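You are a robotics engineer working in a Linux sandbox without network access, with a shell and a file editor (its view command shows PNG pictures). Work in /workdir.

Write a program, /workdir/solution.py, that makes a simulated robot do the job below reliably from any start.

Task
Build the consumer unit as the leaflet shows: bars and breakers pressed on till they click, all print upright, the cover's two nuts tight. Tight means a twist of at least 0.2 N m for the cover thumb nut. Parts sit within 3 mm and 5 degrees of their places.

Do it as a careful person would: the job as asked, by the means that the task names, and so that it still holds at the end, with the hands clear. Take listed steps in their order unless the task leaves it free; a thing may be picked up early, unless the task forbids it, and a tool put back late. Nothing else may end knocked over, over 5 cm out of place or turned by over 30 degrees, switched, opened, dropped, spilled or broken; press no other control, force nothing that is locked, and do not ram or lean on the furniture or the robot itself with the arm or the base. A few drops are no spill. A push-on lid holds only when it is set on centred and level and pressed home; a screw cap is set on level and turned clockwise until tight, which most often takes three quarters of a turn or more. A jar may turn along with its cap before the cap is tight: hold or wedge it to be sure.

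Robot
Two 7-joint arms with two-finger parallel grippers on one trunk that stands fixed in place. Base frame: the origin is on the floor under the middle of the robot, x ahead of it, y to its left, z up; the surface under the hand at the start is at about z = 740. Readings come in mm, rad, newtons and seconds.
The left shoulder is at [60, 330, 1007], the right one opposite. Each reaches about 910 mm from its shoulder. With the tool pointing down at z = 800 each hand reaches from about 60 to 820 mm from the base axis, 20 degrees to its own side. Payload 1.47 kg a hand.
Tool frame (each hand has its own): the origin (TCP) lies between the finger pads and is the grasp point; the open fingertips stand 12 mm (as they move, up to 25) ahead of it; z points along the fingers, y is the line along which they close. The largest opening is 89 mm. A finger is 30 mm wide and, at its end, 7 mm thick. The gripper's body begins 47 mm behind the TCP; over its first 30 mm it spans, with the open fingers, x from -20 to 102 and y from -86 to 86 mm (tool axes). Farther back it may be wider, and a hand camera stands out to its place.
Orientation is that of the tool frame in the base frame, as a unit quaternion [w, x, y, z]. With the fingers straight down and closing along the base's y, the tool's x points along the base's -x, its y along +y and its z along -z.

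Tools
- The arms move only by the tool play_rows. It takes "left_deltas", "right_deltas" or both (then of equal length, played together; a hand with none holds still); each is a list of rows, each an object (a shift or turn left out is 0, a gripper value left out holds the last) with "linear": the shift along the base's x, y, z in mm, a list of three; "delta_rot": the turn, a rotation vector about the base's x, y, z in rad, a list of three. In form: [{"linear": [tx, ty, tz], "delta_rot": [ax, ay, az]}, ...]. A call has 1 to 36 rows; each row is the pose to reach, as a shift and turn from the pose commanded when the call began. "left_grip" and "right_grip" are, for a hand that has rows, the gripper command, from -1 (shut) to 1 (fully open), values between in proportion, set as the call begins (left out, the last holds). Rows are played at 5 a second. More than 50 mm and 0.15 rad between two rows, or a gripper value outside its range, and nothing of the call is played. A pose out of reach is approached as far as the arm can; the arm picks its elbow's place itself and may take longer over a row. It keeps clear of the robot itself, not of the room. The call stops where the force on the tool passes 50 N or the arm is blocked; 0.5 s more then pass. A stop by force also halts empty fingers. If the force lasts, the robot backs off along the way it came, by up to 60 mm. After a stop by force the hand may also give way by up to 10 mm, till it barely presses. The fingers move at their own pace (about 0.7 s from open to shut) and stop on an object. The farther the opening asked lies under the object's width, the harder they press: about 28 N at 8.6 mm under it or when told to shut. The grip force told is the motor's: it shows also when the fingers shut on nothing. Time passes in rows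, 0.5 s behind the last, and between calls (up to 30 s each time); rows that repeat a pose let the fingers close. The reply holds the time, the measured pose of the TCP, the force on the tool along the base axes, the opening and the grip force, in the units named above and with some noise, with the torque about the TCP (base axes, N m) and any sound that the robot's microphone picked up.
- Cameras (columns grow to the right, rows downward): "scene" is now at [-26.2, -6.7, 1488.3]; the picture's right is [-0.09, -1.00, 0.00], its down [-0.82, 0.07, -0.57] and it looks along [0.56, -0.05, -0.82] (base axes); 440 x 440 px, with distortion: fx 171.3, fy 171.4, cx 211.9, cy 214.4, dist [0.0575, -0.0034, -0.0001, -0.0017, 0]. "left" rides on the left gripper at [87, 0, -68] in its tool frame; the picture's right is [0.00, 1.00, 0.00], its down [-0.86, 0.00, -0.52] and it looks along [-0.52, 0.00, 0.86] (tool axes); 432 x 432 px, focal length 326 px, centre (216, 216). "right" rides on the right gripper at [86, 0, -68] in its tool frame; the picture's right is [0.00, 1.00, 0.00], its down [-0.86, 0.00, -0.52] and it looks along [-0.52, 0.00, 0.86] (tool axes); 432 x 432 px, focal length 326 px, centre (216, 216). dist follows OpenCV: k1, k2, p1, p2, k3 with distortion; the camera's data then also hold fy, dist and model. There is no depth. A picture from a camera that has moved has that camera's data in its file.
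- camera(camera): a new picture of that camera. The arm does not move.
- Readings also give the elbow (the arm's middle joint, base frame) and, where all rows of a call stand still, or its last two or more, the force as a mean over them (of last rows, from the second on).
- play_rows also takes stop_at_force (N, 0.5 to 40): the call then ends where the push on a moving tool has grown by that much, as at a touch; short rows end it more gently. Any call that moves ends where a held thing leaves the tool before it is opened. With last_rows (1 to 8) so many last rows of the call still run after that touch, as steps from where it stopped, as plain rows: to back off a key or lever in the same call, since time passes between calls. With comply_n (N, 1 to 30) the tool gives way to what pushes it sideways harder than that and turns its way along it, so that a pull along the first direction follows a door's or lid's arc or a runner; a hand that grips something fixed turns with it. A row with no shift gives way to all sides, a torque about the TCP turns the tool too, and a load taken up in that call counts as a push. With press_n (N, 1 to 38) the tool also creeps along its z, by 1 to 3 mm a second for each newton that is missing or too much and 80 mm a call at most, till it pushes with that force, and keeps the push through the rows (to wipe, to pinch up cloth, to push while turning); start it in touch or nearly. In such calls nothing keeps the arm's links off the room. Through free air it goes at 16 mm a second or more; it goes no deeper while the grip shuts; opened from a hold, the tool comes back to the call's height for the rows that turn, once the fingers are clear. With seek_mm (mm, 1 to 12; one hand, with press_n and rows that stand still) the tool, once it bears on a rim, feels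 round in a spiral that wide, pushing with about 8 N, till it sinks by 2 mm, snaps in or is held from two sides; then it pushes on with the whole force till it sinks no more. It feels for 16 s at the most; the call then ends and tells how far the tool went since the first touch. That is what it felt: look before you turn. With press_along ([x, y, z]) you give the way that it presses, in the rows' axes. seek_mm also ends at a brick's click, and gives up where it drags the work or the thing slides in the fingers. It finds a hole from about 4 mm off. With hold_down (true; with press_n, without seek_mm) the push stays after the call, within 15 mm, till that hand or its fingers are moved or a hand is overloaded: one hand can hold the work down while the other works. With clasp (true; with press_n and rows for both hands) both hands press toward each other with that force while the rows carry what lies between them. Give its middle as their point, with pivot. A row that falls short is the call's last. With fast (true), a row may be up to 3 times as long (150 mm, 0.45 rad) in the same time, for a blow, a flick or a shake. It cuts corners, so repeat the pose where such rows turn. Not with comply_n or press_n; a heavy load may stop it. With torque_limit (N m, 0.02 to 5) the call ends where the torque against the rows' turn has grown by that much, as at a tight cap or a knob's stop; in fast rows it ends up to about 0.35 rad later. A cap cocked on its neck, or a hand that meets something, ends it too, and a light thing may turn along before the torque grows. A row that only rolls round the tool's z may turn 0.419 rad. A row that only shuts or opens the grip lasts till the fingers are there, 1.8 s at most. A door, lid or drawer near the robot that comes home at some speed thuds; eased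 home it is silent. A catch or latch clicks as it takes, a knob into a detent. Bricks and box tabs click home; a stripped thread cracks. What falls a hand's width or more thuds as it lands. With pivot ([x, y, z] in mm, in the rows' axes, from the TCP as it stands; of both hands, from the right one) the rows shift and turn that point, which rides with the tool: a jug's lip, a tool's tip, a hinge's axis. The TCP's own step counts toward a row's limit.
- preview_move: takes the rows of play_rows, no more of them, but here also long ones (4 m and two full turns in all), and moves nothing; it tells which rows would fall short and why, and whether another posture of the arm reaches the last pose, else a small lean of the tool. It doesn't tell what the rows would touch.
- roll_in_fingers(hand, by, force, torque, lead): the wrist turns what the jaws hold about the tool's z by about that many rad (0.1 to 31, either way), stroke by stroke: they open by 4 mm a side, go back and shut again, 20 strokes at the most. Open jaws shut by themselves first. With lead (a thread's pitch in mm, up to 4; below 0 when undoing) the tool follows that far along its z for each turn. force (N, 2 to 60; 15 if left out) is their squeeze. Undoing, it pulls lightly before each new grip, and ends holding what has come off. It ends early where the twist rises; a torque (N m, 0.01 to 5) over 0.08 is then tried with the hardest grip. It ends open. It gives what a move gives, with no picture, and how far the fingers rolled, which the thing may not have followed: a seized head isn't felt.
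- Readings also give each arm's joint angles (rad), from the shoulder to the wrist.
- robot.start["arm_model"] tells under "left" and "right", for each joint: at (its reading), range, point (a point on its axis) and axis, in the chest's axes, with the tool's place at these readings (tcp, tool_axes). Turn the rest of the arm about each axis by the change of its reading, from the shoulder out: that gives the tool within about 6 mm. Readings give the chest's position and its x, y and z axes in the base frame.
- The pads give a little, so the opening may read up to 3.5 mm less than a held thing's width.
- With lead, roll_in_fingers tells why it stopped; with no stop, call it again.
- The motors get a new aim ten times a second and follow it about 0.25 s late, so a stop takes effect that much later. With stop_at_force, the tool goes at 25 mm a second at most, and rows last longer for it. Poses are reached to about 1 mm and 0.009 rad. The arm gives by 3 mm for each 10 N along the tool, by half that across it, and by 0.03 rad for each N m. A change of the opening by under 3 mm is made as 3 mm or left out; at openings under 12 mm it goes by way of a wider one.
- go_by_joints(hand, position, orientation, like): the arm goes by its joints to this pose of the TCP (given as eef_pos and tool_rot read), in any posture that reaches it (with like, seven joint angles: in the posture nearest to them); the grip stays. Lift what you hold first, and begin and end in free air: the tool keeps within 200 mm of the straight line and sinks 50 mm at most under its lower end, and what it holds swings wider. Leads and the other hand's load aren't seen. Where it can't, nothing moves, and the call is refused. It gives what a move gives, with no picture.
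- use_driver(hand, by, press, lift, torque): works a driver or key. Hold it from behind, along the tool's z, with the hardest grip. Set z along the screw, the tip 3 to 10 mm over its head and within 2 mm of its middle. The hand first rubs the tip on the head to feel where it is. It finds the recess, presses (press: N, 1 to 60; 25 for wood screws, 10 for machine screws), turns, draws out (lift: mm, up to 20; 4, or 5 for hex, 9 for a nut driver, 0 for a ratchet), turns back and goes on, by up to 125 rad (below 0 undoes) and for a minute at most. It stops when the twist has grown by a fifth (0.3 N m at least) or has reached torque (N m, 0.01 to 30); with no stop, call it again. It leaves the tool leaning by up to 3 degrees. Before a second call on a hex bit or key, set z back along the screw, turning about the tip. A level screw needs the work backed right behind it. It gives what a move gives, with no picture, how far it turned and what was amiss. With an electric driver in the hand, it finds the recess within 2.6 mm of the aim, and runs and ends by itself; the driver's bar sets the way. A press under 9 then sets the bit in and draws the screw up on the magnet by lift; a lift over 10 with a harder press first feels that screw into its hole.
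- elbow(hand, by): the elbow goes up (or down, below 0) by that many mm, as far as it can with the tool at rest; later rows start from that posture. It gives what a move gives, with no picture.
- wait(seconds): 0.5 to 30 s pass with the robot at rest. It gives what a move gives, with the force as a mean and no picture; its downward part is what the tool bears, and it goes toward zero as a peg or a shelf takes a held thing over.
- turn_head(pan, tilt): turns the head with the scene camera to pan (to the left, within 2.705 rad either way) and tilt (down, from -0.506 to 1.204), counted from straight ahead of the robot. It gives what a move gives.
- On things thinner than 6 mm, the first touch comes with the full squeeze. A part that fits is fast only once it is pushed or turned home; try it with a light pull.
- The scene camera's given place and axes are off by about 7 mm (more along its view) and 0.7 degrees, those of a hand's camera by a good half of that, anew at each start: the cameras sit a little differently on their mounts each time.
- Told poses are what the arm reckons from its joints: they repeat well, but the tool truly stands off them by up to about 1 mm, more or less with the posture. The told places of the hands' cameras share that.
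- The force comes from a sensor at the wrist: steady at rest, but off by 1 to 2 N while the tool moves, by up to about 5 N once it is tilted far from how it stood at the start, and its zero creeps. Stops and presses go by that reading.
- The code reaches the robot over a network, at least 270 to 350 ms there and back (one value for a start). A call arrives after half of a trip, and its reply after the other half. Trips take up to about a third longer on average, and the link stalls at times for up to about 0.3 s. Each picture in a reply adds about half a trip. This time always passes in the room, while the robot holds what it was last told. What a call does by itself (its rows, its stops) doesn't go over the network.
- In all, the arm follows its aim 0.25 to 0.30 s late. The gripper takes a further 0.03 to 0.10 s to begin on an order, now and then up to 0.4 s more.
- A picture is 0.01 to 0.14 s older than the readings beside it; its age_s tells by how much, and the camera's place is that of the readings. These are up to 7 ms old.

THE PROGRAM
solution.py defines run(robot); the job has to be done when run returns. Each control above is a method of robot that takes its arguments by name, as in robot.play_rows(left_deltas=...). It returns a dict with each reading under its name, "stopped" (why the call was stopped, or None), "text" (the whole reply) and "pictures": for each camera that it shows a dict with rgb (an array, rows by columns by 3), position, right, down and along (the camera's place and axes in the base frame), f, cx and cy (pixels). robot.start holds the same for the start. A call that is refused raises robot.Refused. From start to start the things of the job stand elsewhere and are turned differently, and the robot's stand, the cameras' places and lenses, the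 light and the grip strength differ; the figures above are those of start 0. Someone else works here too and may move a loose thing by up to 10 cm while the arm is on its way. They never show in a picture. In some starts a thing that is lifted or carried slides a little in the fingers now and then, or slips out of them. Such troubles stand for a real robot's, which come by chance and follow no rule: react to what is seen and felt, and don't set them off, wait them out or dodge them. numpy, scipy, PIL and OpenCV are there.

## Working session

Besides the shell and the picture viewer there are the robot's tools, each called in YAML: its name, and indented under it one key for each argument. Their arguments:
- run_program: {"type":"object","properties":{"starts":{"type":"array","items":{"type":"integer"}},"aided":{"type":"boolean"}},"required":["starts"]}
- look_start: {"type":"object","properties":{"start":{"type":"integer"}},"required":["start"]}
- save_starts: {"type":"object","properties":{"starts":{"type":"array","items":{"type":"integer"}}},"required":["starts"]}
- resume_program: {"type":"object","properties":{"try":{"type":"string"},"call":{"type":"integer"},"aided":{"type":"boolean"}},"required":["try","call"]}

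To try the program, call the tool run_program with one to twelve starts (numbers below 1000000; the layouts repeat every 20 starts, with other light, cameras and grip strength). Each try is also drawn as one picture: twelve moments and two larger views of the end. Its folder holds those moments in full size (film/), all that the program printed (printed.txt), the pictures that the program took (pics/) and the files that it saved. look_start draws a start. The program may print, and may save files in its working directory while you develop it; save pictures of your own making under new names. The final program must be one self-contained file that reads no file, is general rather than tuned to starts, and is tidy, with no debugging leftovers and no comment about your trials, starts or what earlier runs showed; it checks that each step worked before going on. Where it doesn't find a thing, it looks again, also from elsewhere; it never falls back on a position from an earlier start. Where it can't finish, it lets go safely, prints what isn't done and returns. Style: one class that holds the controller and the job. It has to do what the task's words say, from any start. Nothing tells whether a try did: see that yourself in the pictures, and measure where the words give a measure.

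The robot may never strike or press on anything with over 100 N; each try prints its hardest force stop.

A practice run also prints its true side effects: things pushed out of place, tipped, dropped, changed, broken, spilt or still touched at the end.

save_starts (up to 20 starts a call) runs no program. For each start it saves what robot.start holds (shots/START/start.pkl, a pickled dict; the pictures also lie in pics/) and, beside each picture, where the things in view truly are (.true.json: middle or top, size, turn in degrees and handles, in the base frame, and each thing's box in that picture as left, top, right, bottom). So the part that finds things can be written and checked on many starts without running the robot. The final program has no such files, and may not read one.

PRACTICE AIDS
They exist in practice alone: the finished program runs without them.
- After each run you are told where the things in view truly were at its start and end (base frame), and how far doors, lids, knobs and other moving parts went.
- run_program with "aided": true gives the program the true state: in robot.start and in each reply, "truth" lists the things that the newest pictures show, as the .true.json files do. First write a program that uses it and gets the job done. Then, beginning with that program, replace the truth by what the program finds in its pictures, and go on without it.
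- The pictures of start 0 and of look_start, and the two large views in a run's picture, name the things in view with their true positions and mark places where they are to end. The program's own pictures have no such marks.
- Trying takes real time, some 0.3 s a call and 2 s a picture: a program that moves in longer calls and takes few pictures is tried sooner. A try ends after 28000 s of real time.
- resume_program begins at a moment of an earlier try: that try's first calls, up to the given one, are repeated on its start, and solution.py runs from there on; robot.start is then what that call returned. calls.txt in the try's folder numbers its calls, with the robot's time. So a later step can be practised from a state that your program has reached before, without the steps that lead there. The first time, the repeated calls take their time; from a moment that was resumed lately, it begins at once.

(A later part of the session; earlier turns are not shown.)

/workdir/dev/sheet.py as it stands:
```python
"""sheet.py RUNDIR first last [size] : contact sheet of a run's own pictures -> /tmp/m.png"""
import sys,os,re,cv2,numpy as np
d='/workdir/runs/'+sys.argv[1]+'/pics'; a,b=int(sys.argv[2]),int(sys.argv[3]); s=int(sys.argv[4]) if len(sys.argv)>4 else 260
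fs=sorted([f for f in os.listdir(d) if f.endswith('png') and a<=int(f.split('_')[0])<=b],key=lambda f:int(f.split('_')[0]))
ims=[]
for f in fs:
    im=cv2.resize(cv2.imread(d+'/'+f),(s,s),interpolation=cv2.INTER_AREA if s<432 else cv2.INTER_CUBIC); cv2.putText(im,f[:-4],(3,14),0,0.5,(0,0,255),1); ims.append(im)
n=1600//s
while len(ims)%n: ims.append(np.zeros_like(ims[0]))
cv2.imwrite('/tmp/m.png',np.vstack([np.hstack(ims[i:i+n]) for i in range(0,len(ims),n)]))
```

View /tmp/m.png

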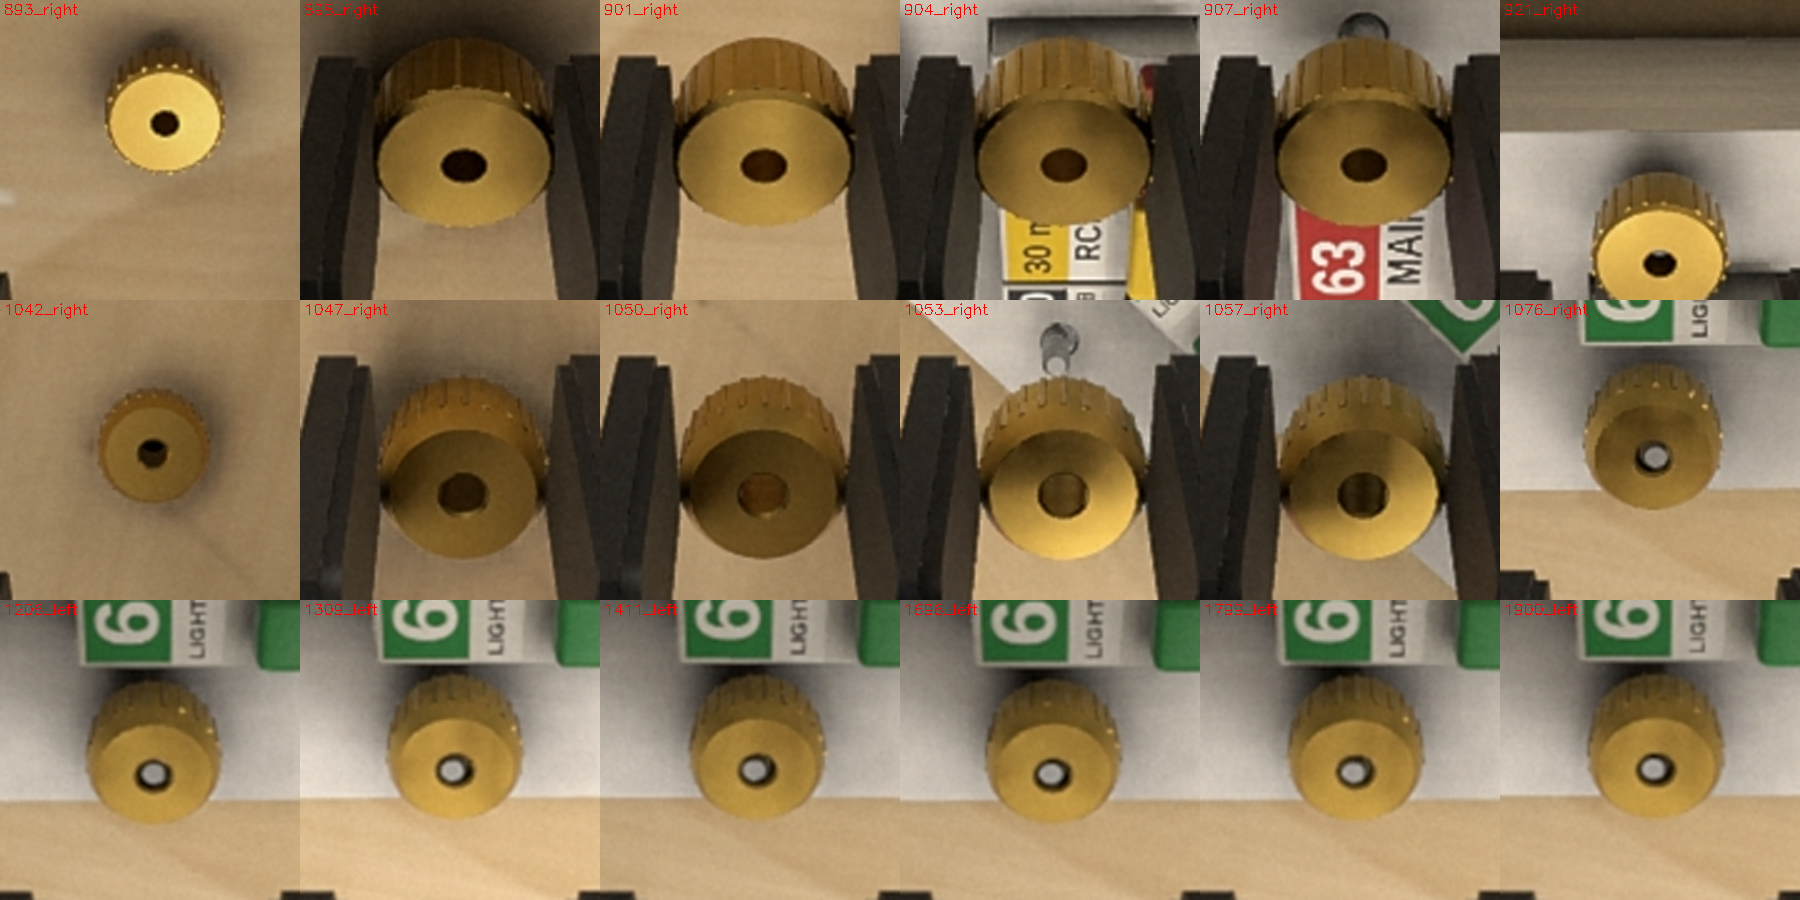

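```bash
cd /workdir && python dev/sheet.py 047_start227 996 1033 400; sed -n 1300,1460p solution.py
```

```text
            raise RuntimeError(f"the {missing[0]} is not found")

    def others(self, name):
        """The boxes of all things but one, at rest or in a hand."""
        return np.concatenate([self.solids(name)] + [self.tool(hand) @ held.pose @ self.shape(held.name).boxes
                                                     for hand, held in self.held.items() if held.name != name])

    def measure(self, name, guesses, shots, slack):
        """Fits a thing to pictures from several guesses.

        Gives the best pose, its score and the share of the thing that is in view.
        """
        shape, paint, others = self.shape(name), KINDS[name].paint, self.others(name)

        def fitted(guess, slack=slack):
            pose = self.fit(shape, guess, shots, others, slack, reaches=CLOSING_IN)
            share, edges, match = self.judge(shape, pose, shots, others, [paint], "hole")   # it may show the stud
            return pose, edges * (1 if name == "base" else np.sqrt(match[paint])), share

        best = max(map(fitted, guesses), key=lambda fit: fit[1])
        echoes = [fitted(best[0] @ echo, NEAR_TABLE) for echo in shape.echoes]
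        return max([best] + [fit for fit in echoes if fit[1] > max(best[1] + 0.07, GOOD_FIT)], key=lambda fit: fit[1])

    def faces_away(self, name, pose, shots):
        """Whether pictures show a module's toggle and label the other way round than at a pose."""
        if name not in MODULES:
            return False
        shape, solids, votes = self.shape(name), self.others(name), []
        painted = shape.materials == "paint"
        paints = np.array([b for material, b in shape.parts if material == "paint"])
        for shot, (sign, own) in itertools.product(shots, ((1, pose), (-1, pose @ HALF_TURN))):
            eye, points = self.camera(shot)[:3, 3], place(own, shape.faces[painted])
            sight = unit(points - eye)
            telling = ((dot(sight, rotate(own[:3, :3], shape.normals[painted])) < -0.25)
                       & ~hidden(points + 20 * sight, eye, own @ HALF_TURN @ paints, skin=-0.8)
                       & self.in_sight(shot, points, np.concatenate([own @ shape.boxes, solids])))
            if telling.any():
                colours = self.balanced(shot, self.sample(shot, self.project(shot, points[telling])[0]))
                votes += list(sign * (2 * self.likeness(colours, KINDS[name].paint) - 1))
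        return sum(votes) < -0.25 * (len(votes) + 8)

    def on_table(self, name):
        pose = self.poses[name]
        return abs(pose[2, :3]).max() > 0.9999 and lowest(pose @ self.shape(name).boxes) < self.table + 1.5

    def slack(self, name):
        return NEAR_TABLE if self.on_table(name) else IN_SEAT

    def review(self, shots, names, wanted=None):
        """Refits the things that pictures show well, and a wanted one anyway; what is gone counts as lost."""
        for name in names:
            old, shape = self.poses[name], self.shape(name)
            guess = shift((self.table - lowest(old @ shape.boxes)) * Z) @ old if self.on_table(name) else old
            pose, score, share = self.measure(name, [guess], shots, self.slack(name))
            if name in NUTS and self.on_table(name) and old[2, 2] * pose[2, 2] > 0.5:
                pose[:3, :3] = old[:3, :3]   # it is round, so its turn means nothing
            if name != wanted and (name == "leaflet" or share < (0.6 if shape.radius < 100 else 0.3)):
                continue
            if score < (GOOD_FIT if name == wanted and name in PARTS else FAIR_FIT):
                self.lost[name] = self.poses.pop(name)[:3, 3]
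                self.mistaken += [self.lost[name]] * (name == wanted)
            elif share > 0.3 or apart(pose, old)[0] > 3:
                self.poses[name] = pose @ HALF_TURN if self.faces_away(name, pose, shots) else pose

    def recheck(self, shot, wanted):
        """Refits a thing and its neighbours to a close picture, and raises if one of them is gone."""
        centre = self.poses[wanted][:3, 3]
        self.review([shot], [name for name, pose in self.poses.items()
                             if length(pose[:3, 3] - centre) < self.shape(name).radius + 90], wanted)
        if self.lost:
            raise RuntimeError(f"the {next(iter(self.lost))} is no longer where it was")

    def near_seat(self, name, seat, shots):
        """The pose in which pictures show a part at or near its place, and its score."""
        guesses = [self.poses["base"] @ seat @ shift(rise * Z) @ spin(Y, tilt)
                   for rise, tilt in ((0, 0), (3, 0), (6, 0), (5, -0.3))]
        pose, score, share = self.measure(name, guesses, shots, IN_SEAT)
        return pose, score * (share > 0.25)

    def stands(self, name, seat, shots, fast=False):
        """Whether pictures show a part upright in its place, and all the way down if it is to be fast there."""
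        pose, score = self.near_seat(name, seat, shots)
        off = place(pose - self.poses["base"] @ seat, self.shape(name).centre)
        height, tilt = (2.2, 0.08) if fast else (11, 0.16) if name in BARS + MODULES else (5, 0.2)
        return (score > GOOD_FIT and length(off[:2]) < 4.5 and off[2] < height and pose[2, 2] > np.cos(tilt)
                and not self.faces_away(name, pose, shots))

    def look_over(self):
        """Checks where the things on the table are, and that the modules are still fast."""
        self.review(self.survey(), list(self.poses))
        modules = [name for name in self.done if name in MODULES]
        if "base" in self.poses and modules and "cover" not in self.done:
            shots = self.look_at(self.free_hand(self.poses["base"][:3, 3]), place(self.poses["base"], 40 * Z), 230, 3)
            self.review(shots, ["base"])
            for name in modules * bool(shots and "base" in self.poses):
                self.count_as_done(name, False)
                if self.stands(name, self.seats(name)[0], shots, fast=True):
                    self.count_as_done(name)
                else:
                    self.clicked.discard(name)
                    self.lost[name] = place(self.poses["base"], KINDS[name].seat)
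        self.unsure = False

    def traced(self, shape, pose, shot):
        """A shape with only the edges that a picture shows well, moved to just where it shows them."""
        points, ways = place(pose, shape.edges), rotate(pose[:3, :3], shape.edge_ways)
        rates, offsets, weights = self.edge_equations(shot, points, ways, 2)
        keep = (weights > 0.6) & self.in_sight(shot, points, pose @ shape.boxes)
        if keep.sum() < 12:
            return shape
        points = points + rates * (offsets / np.maximum(dot(rates, rates), 1e-6))[:, None]
        points += 1.5 * unit(self.camera(shot)[:3, 3] - points)
        return SimpleNamespace(**{**vars(shape), "edges": place(inverse(pose), points[keep]),
                                  "edge_ways": shape.edge_ways[keep]})

    def slid_poses(self, hand):
        """Poses that the part in a hand may have slid to, turning between the pads."""
        held = self.held[hand]
        contact = place(held.pose, held.grasp.contacts[0])
        return np.array([self.tool(hand) @ shift((x, 0, z)) @ spin(Y, angle, contact) @ held.pose
                         for angle in (0, 0.12, -0.12, 0.25, -0.25) for x in (0, 4, -4, 8, -8) for z in (0, 4, -4, 8)])

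    def track(self, hand):
        """Looks whether the part has slid in the fingers, and notes how it lies now; gives the picture."""
        shot = self.shoot(hand)
        held = self.held[hand]
        steady, others = shot.tool @ held.pose, self.others(held.name)

        def merit(pose):
            moved = length(place(pose, held.shape.edges) - place(steady, held.shape.edges)).max()
            return self.judge(held.shape, pose, [shot], others, [])[1] - min(0.06 * np.sqrt(moved), 0.2)

        best = steady
        if merit(steady) < 0.85:
            best = max([steady] + [self.fit(held.shape, guess, [shot], others, IN_HAND, shot.tool[:3, :3], CLOSING_IN)
                                   for guess in self.slid_poses(hand)], key=merit)
        if merit(best) < FAIR_FIT or not self.grips(hand, held.grasp):
            held.doubts += 1
            raise RuntimeError("it cannot be made out in the fingers")
        held.pose = inverse(shot.tool) @ best
        self.check_facing(held, best, shot)
        return shot

    def check_facing(self, held, pose, shot):
        if self.faces_away(held.name, pose, [shot]):
            self.mistook(held, HALF_TURN)

    @staticmethod
    def mistook(held, half_turn):
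        """Notes that a held part is half a turn from how it seemed to be, and raises."""
        held.pose = held.pose @ half_turn
        held.grasp.tools, held.grasp.contacts = half_turn @ held.grasp.tools, place(half_turn, held.grasp.contacts)
        held.shape = SimpleNamespace(**{**vars(held.shape), "edges": place(half_turn, held.shape.edges),
                                        "edge_ways": rotate(half_turn[:3, :3], held.shape.edge_ways)})
        raise RuntimeError("it is the other way round")

    # ------------------------------------------------------------ choosing grasps

    def grasps(self, name):
        shape = self.shape(name)
        shape.grasps = shape.grasps or make_grasps(shape)
```

View /tmp/m.png

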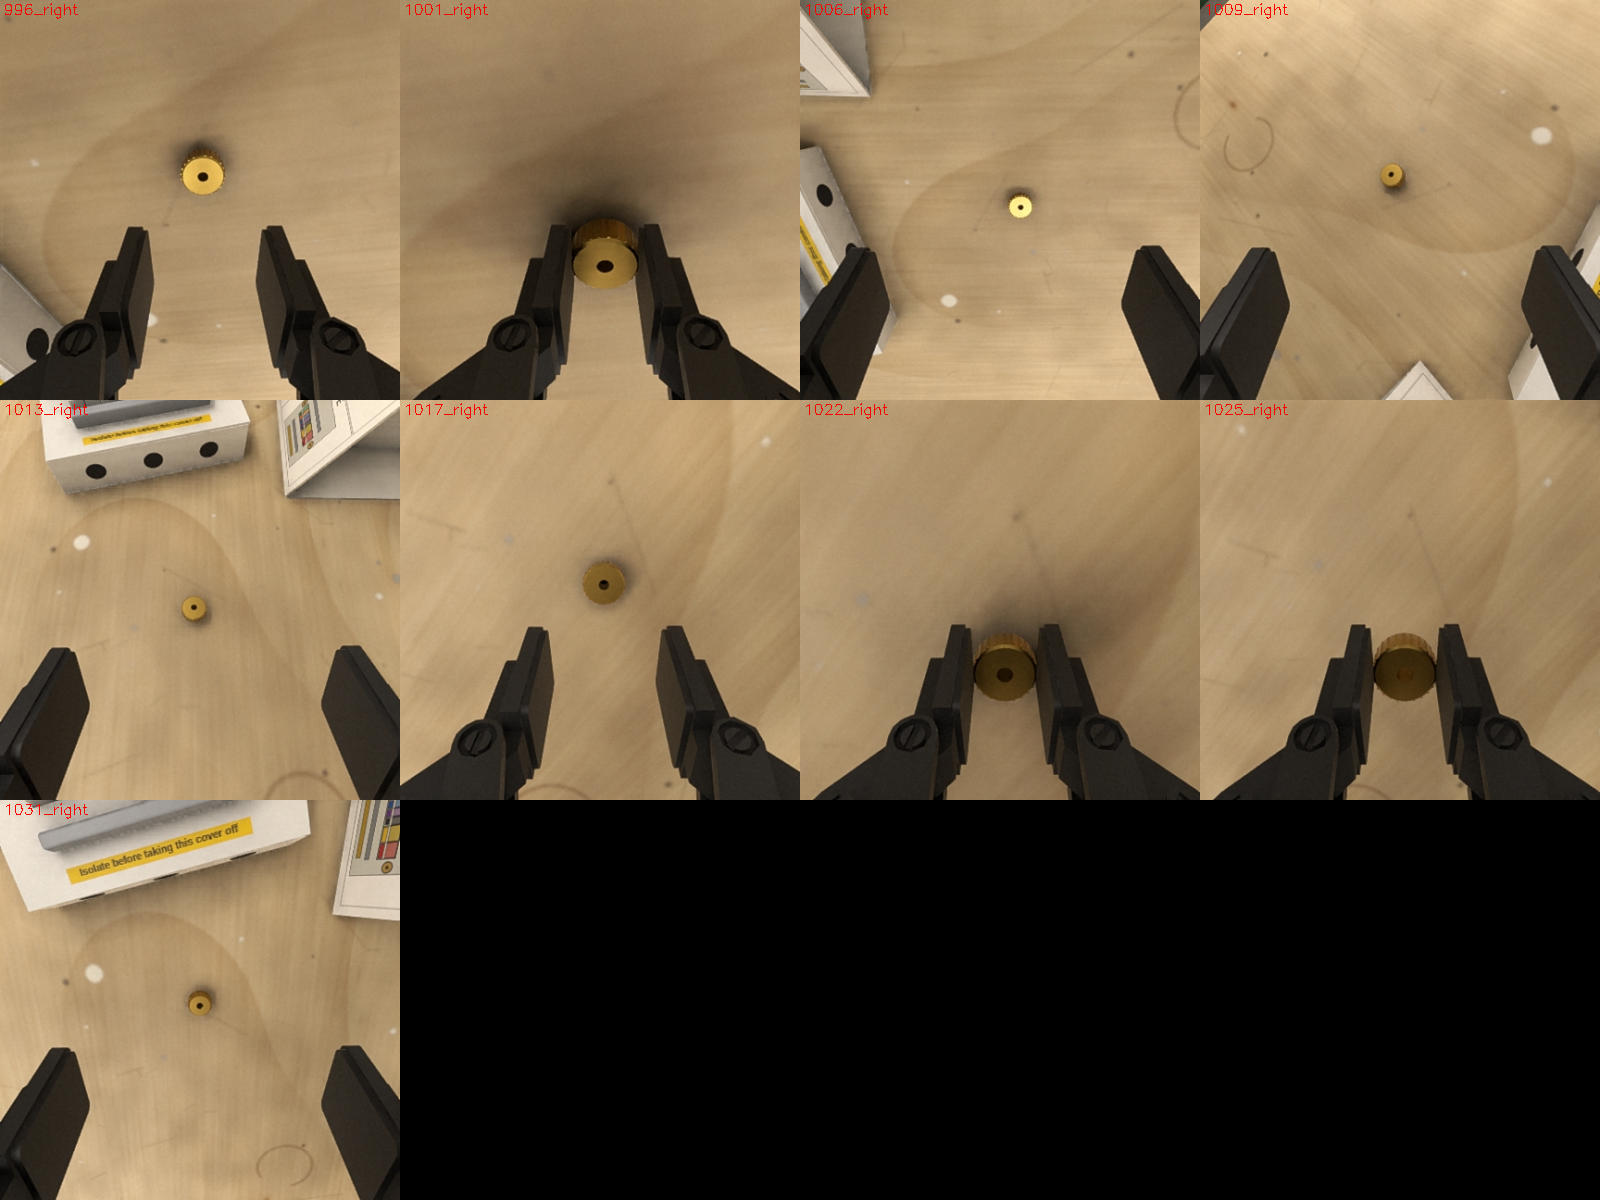

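```bash
cd /workdir && sed -n 1456,1783p solution.py
```

```text
    # ------------------------------------------------------------ choosing grasps

    def grasps(self, name):
        shape = self.shape(name)
        shape.grasps = shape.grasps or make_grasps(shape)
        return shape.grasps

    def held_grasp(self, hand):
        """The grasp in which a hand really has its part."""
        held = self.held[hand]
        return SimpleNamespace(**{**vars(held.grasp), "tools": inverse(held.pose)[None]})

    def seats(self, name):
        """The poses, in the base's frame, in which a part fits its place."""
        twins = self.shape(name).twins
        return frame(turn(Z, np.arange(twins) * 2 * np.pi / twins), KINDS[name].seat)

    @staticmethod
    def over_seat(name, tools):
        return shift(max(CARRY_HEIGHT - KINDS[name].seat[2], 45) * Z) @ tools

    @staticmethod
    def stood_off(tools):
        return tools @ shift(-STAND_OFF * Z)

    @staticmethod
    def finger_room(tools, widths, gap, obstacles, cap=5.0):
        """How far the gripper stays from obstacles, both gripping and opened by a gap a side."""
        room = np.zeros(len(tools))
        for width in np.unique(widths):
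            boxes = np.concatenate([gripper_boxes(width)[:2], gripper_boxes(min(width + 2 * gap, FULL_OPENING))])
            room[widths == width] = clearance(tools[widths == width, None] @ boxes, obstacles, cap)
        return room

    def hold_costs(self, name, grasps, pose, seating=False):
        """What speaks against each grasp on a thing at a pose: a leaning tool and want of room."""
        tools = pose @ grasps.tools
        lean = 1 + tools[:, 2, 2]
        cost = np.where(lean < 0.55, grasps.costs + (14 if seating else 3) * lean, np.inf)
        if seating:
            off_centre = dot(grasps.contacts, np.cross(grasps.tools[:, :3, 1], Z))
            cost += (off_centre / 8) ** 2
        usable = np.isfinite(cost)
        room = self.finger_room(tools[usable], grasps.widths[usable], 2.5, self.obstacles(name))
        needed = 0.8 if len(tools) > 1 else -0.5
        cost[usable] += np.where(room > needed, ((5 - room) / 4) ** 2, np.inf)
        return cost

    def with_reach(self, hand, grasps, pose, cost, hover):
        """Keeps the best grasp of each group and adds what it costs a hand to get there."""
        order = np.argsort(cost)[:np.isfinite(cost).sum()]
        leaders = order[np.unique(grasps.groups[order], return_index=True)[1]]
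        tools, total = pose @ grasps.tools[leaders], np.full(len(cost), np.inf)
        total[leaders] = cost[leaders] + self.reach(hand, tools, hover(tools))[0]
        return total

    def seat_costs(self, hand, name, grasps, before=0.0):
        """For each of a part's seats and each grasp, what it costs a hand to put the part there."""
        costs = []
        for seat in self.poses["base"] @ self.seats(name):
            cost = before + self.hold_costs(name, grasps, seat, seating=True)
            costs.append(self.with_reach(hand, grasps, seat, cost, functools.partial(self.over_seat, name)))
        return np.array(costs)

    def plan_meeting(self, name, grips):
        """The cost of, and a pose for, a thing in the air that both hands hold at given tool poses."""
        left, right = (place(grips[hand], -200 * Z) for hand in HANDS)
        middle = (grips["left"][:3, 3] + grips["right"][:3, 3]) / 2
        across = unit(left - right)
        ahead = unit(np.cross(across, left + right - 2 * middle) + 1e-6)
        own = frame(squared(np.stack([ahead, across, np.cross(ahead, across)], 1)), middle)
        attitudes = [turn(Z, yaw) @ turn(X, roll) @ turn(Y, pitch)
                     for yaw, roll, pitch in itertools.product((-0.5, 0, 0.5), (-0.35, 0, 0.35), (0, -0.5))]
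        spots = np.array(list(itertools.product((380, 480), (-100, 30, 160), [self.table + 170])))
        poses = (frame(np.array(attitudes)[:, None], spots) @ inverse(own)).reshape(-1, 4, 4)
        beside_base = abs(place(inverse(self.poses["base"]), place(poses, middle))[:, :2]) - (118, 100)
        cost = 0.02 * np.clip(70 - beside_base.max(1), 0, 100)
        obstacles, arms = self.obstacles(name), {}
        for hand in HANDS:
            tools = poses @ grips[hand]
            cost[clearance(tools[:, None] @ gripper_boxes(FULL_OPENING), obstacles, 25) < 25] = np.inf
            extra, postures = self.reach(hand, tools, self.stood_off(tools))
            cost, arms[hand] = cost + 0.5 * extra, self.forward(hand, postures)[1]
        for best in np.argsort(cost)[:10]:
            if np.isfinite(cost[best]) and clearance(arms["left"][best], arms["right"][best]) > 15:
                return cost[best], poses[best]
        return np.inf, None

    def plan_hand_over(self, giver, name, grasps, costs):
        """The best way to pass a part on for seating: cost, the giver's grasp, the taker's, the part's pose."""
        taker, finals, pairs = OTHER[giver], self.grasps(name), []
        firsts = np.argsort(costs)[:min(np.isfinite(costs).sum(), 60)]
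        seating = self.seat_costs(taker, name, finals).min(0) if len(firsts) else np.zeros(0)
        for final in np.argsort(seating)[:min(np.isfinite(seating).sum(), 10)]:
            boxes = gripper_boxes(min(finals.widths[final] + 12, FULL_OPENING))
            boxes = np.concatenate([finals.tools[final] @ shift(-back * Z) @ boxes for back in (0, 35)])
            room = np.minimum(*(self.finger_room(grasps.tools[firsts] @ shift(-back * Z), grasps.widths[firsts],
                                                 5, boxes, 15) for back in (0, 35)))
            total = costs[firsts] + seating[final] + np.where(room > 3, ((15 - room) / 10) ** 2, np.inf)
            pairs += [(total[k], firsts[k], final) for k in np.argsort(total)[:2] if np.isfinite(total[k])]
        best = np.inf, None, None, None
        for cost, first, final in sorted(pairs)[:8]:
            if cost + HAND_OVER_COST + 0.3 < best[0]:
                extra, pose = self.plan_meeting(name, {giver: grasps.tools[first], taker: finals.tools[final]})
                if cost + HAND_OVER_COST + extra < best[0]:
                    best = cost + HAND_OVER_COST + extra, first, subset(finals, final), pose
        return best

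    def laying_costs(self, name, grasps):
        """For each way of resting and each grasp, the pose in which to let a part go, and what speaks against it.

        Only by way of the table can a nut be turned upright, so that counts for more.
        """
        shape = self.shape(name)
        rests = np.array([self.lying(shape, rest) for rest in SQUARELY])[:, None]
        tools = rests @ grasps.tools
        fingers = np.array([gripper_boxes(min(width + 8, FULL_OPENING)) for width in grasps.widths])
        drops = np.maximum(self.table - lowest(tools[:, :, None] @ fingers), 0)
        costs = ((12 if name in NUTS else 3) * (1 - rests[..., 2, 2]) + drops / 2 + 3 * (1 + tools[..., 2, 2])
                 + (place(rests, shape.centre)[..., 2] - self.table) / 10)
        return shift(drops[..., None] * Z) @ rests, np.where((tools[..., 2, 2] < -0.45) & (drops < 20), costs, np.inf)

    def blind(self, name, grasps):
        """From which grasps' stand-offs other things hide most of a resting part."""
        pose, edges, solids = self.poses[name], self.shape(name).edges, self.solids(name)
        eyes = (self.stood_off(pose @ grasps.tools) @ CAMERA)[:, :3, 3]
        return np.mean([hidden(eyes, point, solids) for point in place(pose, edges[::len(edges) // 12])], 0) > 0.5

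    def plan_pick(self, name):
        """The hand and the grasp with which to pick a part up, or None if there is none.

        It goes to its place in that grasp, or after a hand-over, or else to a handier spot.
        """
        grasps, pose, plans = self.grasps(name), self.poses[name], []
        picking = self.hold_costs(name, grasps, pose) + 8 * self.blind(name, grasps)
        for missed in self.missed:
            picking += 3 * (length((grasps.tools - missed)[:, :3] @ (0, 0, 40, 1)) < 15)
        for hand in HANDS:
            alone = self.with_reach(hand, grasps, pose, picking, self.stood_off)
            if np.isfinite(alone.min()):
                usable = np.flatnonzero(np.isfinite(alone))
                cost = alone[usable] + np.minimum(self.laying_costs(name, subset(grasps, usable))[1].min(0), 40)
                plans.append((cost.min() + 50, hand, usable[cost.argmin()]))
                for cost in self.seat_costs(hand, name, grasps, picking):
                    cost = self.with_reach(hand, grasps, pose, cost, self.stood_off)
                    plans.append((cost.min(), hand, cost.argmin()))
                if name in BARS + MODULES and min(plans)[0] > alone.min() + HAND_OVER_COST + 1:
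                    cost, first = self.plan_hand_over(hand, name, grasps, alone)[:2]
                    plans.append((cost, hand, first or 0))
        if not plans:
            return None
        _, hand, index = min(plans)
        return hand, subset(grasps, index)

    def plan_drag(self, name):
        """A hand, its pose with the shut fingers on top of a part, and a way to draw the part to more room."""
        pose, shape, obstacles = self.poses[name], self.shape(name), self.obstacles(name)
        centre, fingers = place(pose, shape.centre), gripper_boxes(0)
        tools = frame(turn(Z, np.arange(12) * np.pi / 6) @ turn(X, np.pi), centre)
        tools = shift(np.arange(120.0)[:, None, None] * Z) @ np.concatenate([tools @ shift(x * X) for x in (0, 9, -9)])
        touching = (clearance(tools[..., None, :, :] @ fingers, pose @ shape.boxes) < 0).sum(0)
        tools, plans = tools[np.minimum(touching, 119), np.arange(len(touching))], []
        off_centre = length(tools[:, :2, 3] - centre[:2]) / 9
        reach = {hand: self.reach(hand, tools, self.stood_off(tools))[0] + off_centre for hand in HANDS}
        compass = turn(Z, np.arange(8) * np.pi / 4) @ self.poses["base"][:3, 0]
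        for way in np.concatenate([span * compass for span in (15, 35, 65)]):
            path = shift(np.linspace(0 * way, way, 5))[:, None]
            room = clearance(path[:, None] @ tools[:, None] @ fingers, obstacles).min(0)
            blocked = -clearance(shift(3 * Z) @ path[1:] @ pose @ shape.boxes, obstacles, 0).min()
            tried = sum(length(centre + way - goal) < 12 for goal in self.drawn_to)
            cost = (min(self.hold_costs(name, self.grasps(name), shift(way) @ pose).min(), 8) + blocked + 3 * tried
                    + max(330 - centre[0] - way[0], 0) / 20 + length(way) / 60 + self.random.random())
            for hand in HANDS:
                total = np.where(room > 1, cost + reach[hand] + 3 / np.maximum(room, 1), np.inf)
                plans.append((total.min(), hand, tools[total.argmin()], way))
        cost, *plan = min(plans, key=lambda plan: plan[0])
        if not np.isfinite(cost):
            raise RuntimeError("no hand can get at it")
        return plan

    def plan_put_down(self, hand):
        """A pose on bare table for what a hand holds, as handy for both hands as can be."""
        held, spots = self.held[hand], np.array(self.spots)
        shape, grasp = self.shape(held.name), self.held_grasp(hand)
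        spots = np.unique(np.round((spots[:, None] + spots).reshape(-1, 2) / 60), axis=0) * 30
        rests, laying = self.laying_costs(held.name, grasp)
        moves = frame(turn(Z, np.arange(8) * np.pi / 4)[:, None], np.pad(spots, ((0, 0), (0, 1)))).reshape(-1, 1, 4, 4)
        poses = (moves @ rests[np.isfinite(laying)]).reshape(-1, 4, 4)
        tools, centres = poses @ grasp.tools, place(poses, shape.centre)
        room = clearance(poses[:, None] @ shape.boxes, self.solids(), 40)
        farthest = np.max([length(centres - self.arms[h].points[0]) for h in HANDS], 0)
        cost = (np.tile(laying[np.isfinite(laying)], len(moves)) + np.where(room > 8, (40 - room) / 10, np.inf)
                + abs(farthest - 620) / 50 + np.maximum(380 - centres[:, 0], 0) / 30)
        best = np.argsort(cost)[:min(np.isfinite(cost).sum(), 400)]
        best = best[self.finger_room(tools[best], grasp.widths.repeat(len(best)), 4, self.obstacles()) > -0.5]
        cost = cost[best] + self.reach(hand, tools[best], shift(CARRY_HEIGHT * Z) @ tools[best])[0]
        if not np.isfinite(cost).any():
            raise RuntimeError("there is no place to put it down")
        return poses[best[cost.argmin()]]

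    # ------------------------------------------------------------ handling the parts

    def close_on(self, hand, name, grasp, pose, first_shot, slack):
        """Glides from the stand-off to a grasp, feeling its way, and grips; notes how the part is held."""
        tool, opening, shape = pose @ grasp.tools[0], self.width(hand), self.shape(name)
        self.glide(hand, tool @ shift(-0.9 * STAND_OFF * Z))
        self.glide(hand, tool, stop_at_force=7, step=5)
        gripped = apart(self.tool(hand), tool)[0] < 3
        if gripped:
            self.settle(hand, tool, within=1.0)
            self.open_to(hand, 0)
            gripped = self.grips(hand, grasp)
        if not gripped:
            self.open_to(hand, opening)
            self.nudge(hand, -STAND_OFF * tool[:3, 2])
            raise RuntimeError("the fingers did not get hold of it")
        shot = self.shoot(hand)
        pose = self.fit(shape, pose, [first_shot, shot], self.others(name), slack, reaches=(6, 4, 3, 2, 2))
        off = inverse(shot.tool) @ pose @ grasp.tools[0]
        pose = frame(turn(Y, turn_vector(off[:3, :3])[1]), off[:3, 3] * (1, 0, 1)) @ inverse(grasp.tools[0])
        self.held[hand] = SimpleNamespace(name=name, pose=pose, grasp=grasp, doubts=0,
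                                          shape=self.traced(shape, shot.tool @ pose, shot))

    def let_go(self, hand, gap=2.5):
        """Opens the fingers a little; gives the part's name and pose."""
        held = self.held.pop(hand)
        pose = self.tool(hand) @ held.pose
        self.open_to(hand, held.grasp.widths[0] + 2 * gap)
        return held.name, pose

    def pick(self, name):
        """Grips a part and lifts it; one that cannot be gripped where it lies is drawn aside instead."""
        plan = self.plan_pick(name)
        if not plan or len(self.missed) % 3 == 2:
            self.missed += self.missed[-1:]
            return self.drag(name)
        hand, grasp = plan
        planned, gaps = self.poses[name] @ grasp.tools, (8, 5, 2.5)
        rooms = np.array([self.finger_room(planned, grasp.widths, gap, self.solids(name), 3)[0] for gap in gaps])
        self.open_to(hand, grasp.widths[0] + 2 * gaps[np.argmax(rooms >= rooms[-1] - 0.1)])
        self.missed.append(grasp.tools[0])
        self.go_to(hand, self.stood_off(planned[0]), planned[0])
        if not among(self.poses[name], self.mistaken):   # a view counts against its grasp once it has failed twice
            del self.missed[-1]
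        shot = self.shoot(hand)
        self.recheck(shot, name)
        distance, angle = apart(self.poses[name] @ grasp.tools[0], planned[0])
        if distance > 12 or angle > 0.2 or not np.isfinite(self.hold_costs(name, grasp, self.poses[name])[0]):
            raise RuntimeError("it has to be taken in another way")
        slack, pose = self.slack(name), self.poses.pop(name)
        self.lost[name] = pose[:3, 3]
        self.missed.append(grasp.tools[0])
        self.close_on(hand, name, grasp, pose, shot, slack)
        gripped = self.tool(hand)
        if self.nudge(hand, CARRY_HEIGHT * Z, step=5, stop_at_force=9):
            self.command("wait", seconds=1)
            if self.grips(hand, grasp):
                self.clicked.add(name)   # if it is then seen in its place, it was fast there already
            self.glide(hand, gripped, step=5, stop_at_force=9)
            self.let_go(hand)
            raise RuntimeError("it does not come up with the hand")
        del self.lost[name], self.missed[-1]
        self.track(hand)

    def drag(self, name):
        """Draws a part aside under the shut fingers; lightly if it is not on the table, as it may be wedged."""
        hand, tool, way = self.plan_drag(name)
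        self.drawn_to.append(place(self.poses[name], self.shape(name).centre) + way)
        self.open_to(hand, 50)
        self.go_to(hand, self.stood_off(tool), tool)
        self.recheck(self.shoot(hand), name)
        newtons = 13 if self.on_table(name) else 5
        self.lost[name] = self.poses.pop(name)[:3, 3]
        self.open_to(hand, 0)
        self.glide(hand, shift(-5 * Z) @ tool, stop_at_force=3, step=4)
        self.push(hand, newtons, way, stop_at_force=newtons + 11)
        self.nudge(hand, CARRY_HEIGHT * Z, step=15)

    def hand_over(self, giver, grasp, pose):
        taker, held = OTHER[giver], self.held[giver]
        self.open_to(taker, grasp.widths[0] + 12)
        self.go_to(giver, pose @ inverse(held.pose))
        self.track(giver)
        tool = self.tool(giver) @ held.pose @ grasp.tools[0]
        self.go_to(taker, self.stood_off(tool), tool, make_way=False)
        shot = self.shoot(taker)
        seen, score, _ = self.measure(held.name, self.slid_poses(giver)[:20], [shot], IN_THE_AIR)
        if score < POOR_FIT:
            raise RuntimeError("it cannot be made out in the fingers")
        self.check_facing(held, seen, shot)
        giver_boxes = self.tool(giver) @ gripper_boxes(self.width(giver))
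        if self.finger_room(seen @ grasp.tools, grasp.widths, 6, giver_boxes)[0] < 0:
            raise RuntimeError("it has slid into the way")
        self.close_on(taker, held.name, grasp, seen, shot, IN_THE_AIR)
        self.let_go(giver, gap=5)
        self.nudge(giver, -STAND_OFF * self.tool(giver)[:3, 2])
        self.track(taker)

    def put_down(self, hand):
        """Lays the held part on bare table."""
        tool = self.plan_put_down(hand) @ inverse(self.held[hand].pose)
        self.go_to(hand, shift(CARRY_HEIGHT * Z) @ tool, tool)
        self.lower(hand)

    def lower(self, hand):
        """Lowers the held part till it touches and leaves it there, to be found anew."""
        start = self.tool(hand)
        self.nudge(hand, (self.table - 10 - lowest(start @ self.hand_boxes(hand))) * Z, stop_at_force=3, step=4)
        name, pose = self.let_go(hand, gap=4)
        self.lost[name] = pose[:3, 3]
        self.glide(hand, start)

    def pass_on(self, hand):
        """Takes a held part to its place, or to the other hand, or back to the table."""
        name, grasp = self.held[hand].name, self.held_grasp(hand)
        costs, meeting = self.seat_costs(hand, name, grasp)[:, 0], [np.inf]
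        if name in BARS + MODULES and costs.min() > HAND_OVER_COST + 3:
            meeting = self.plan_hand_over(hand, name, grasp, np.zeros(1))
        if self.held[hand].doubts > 2:
            self.put_down(hand)
        elif meeting[0] + 1 < costs.min():
            self.hand_over(hand, *meeting[2:])
        elif np.isfinite(costs.min()):
            self.seat(hand, self.seats(name)[costs.argmin()])
        else:
            self.put_down(hand)

    # ------------------------------------------------------------ building
```

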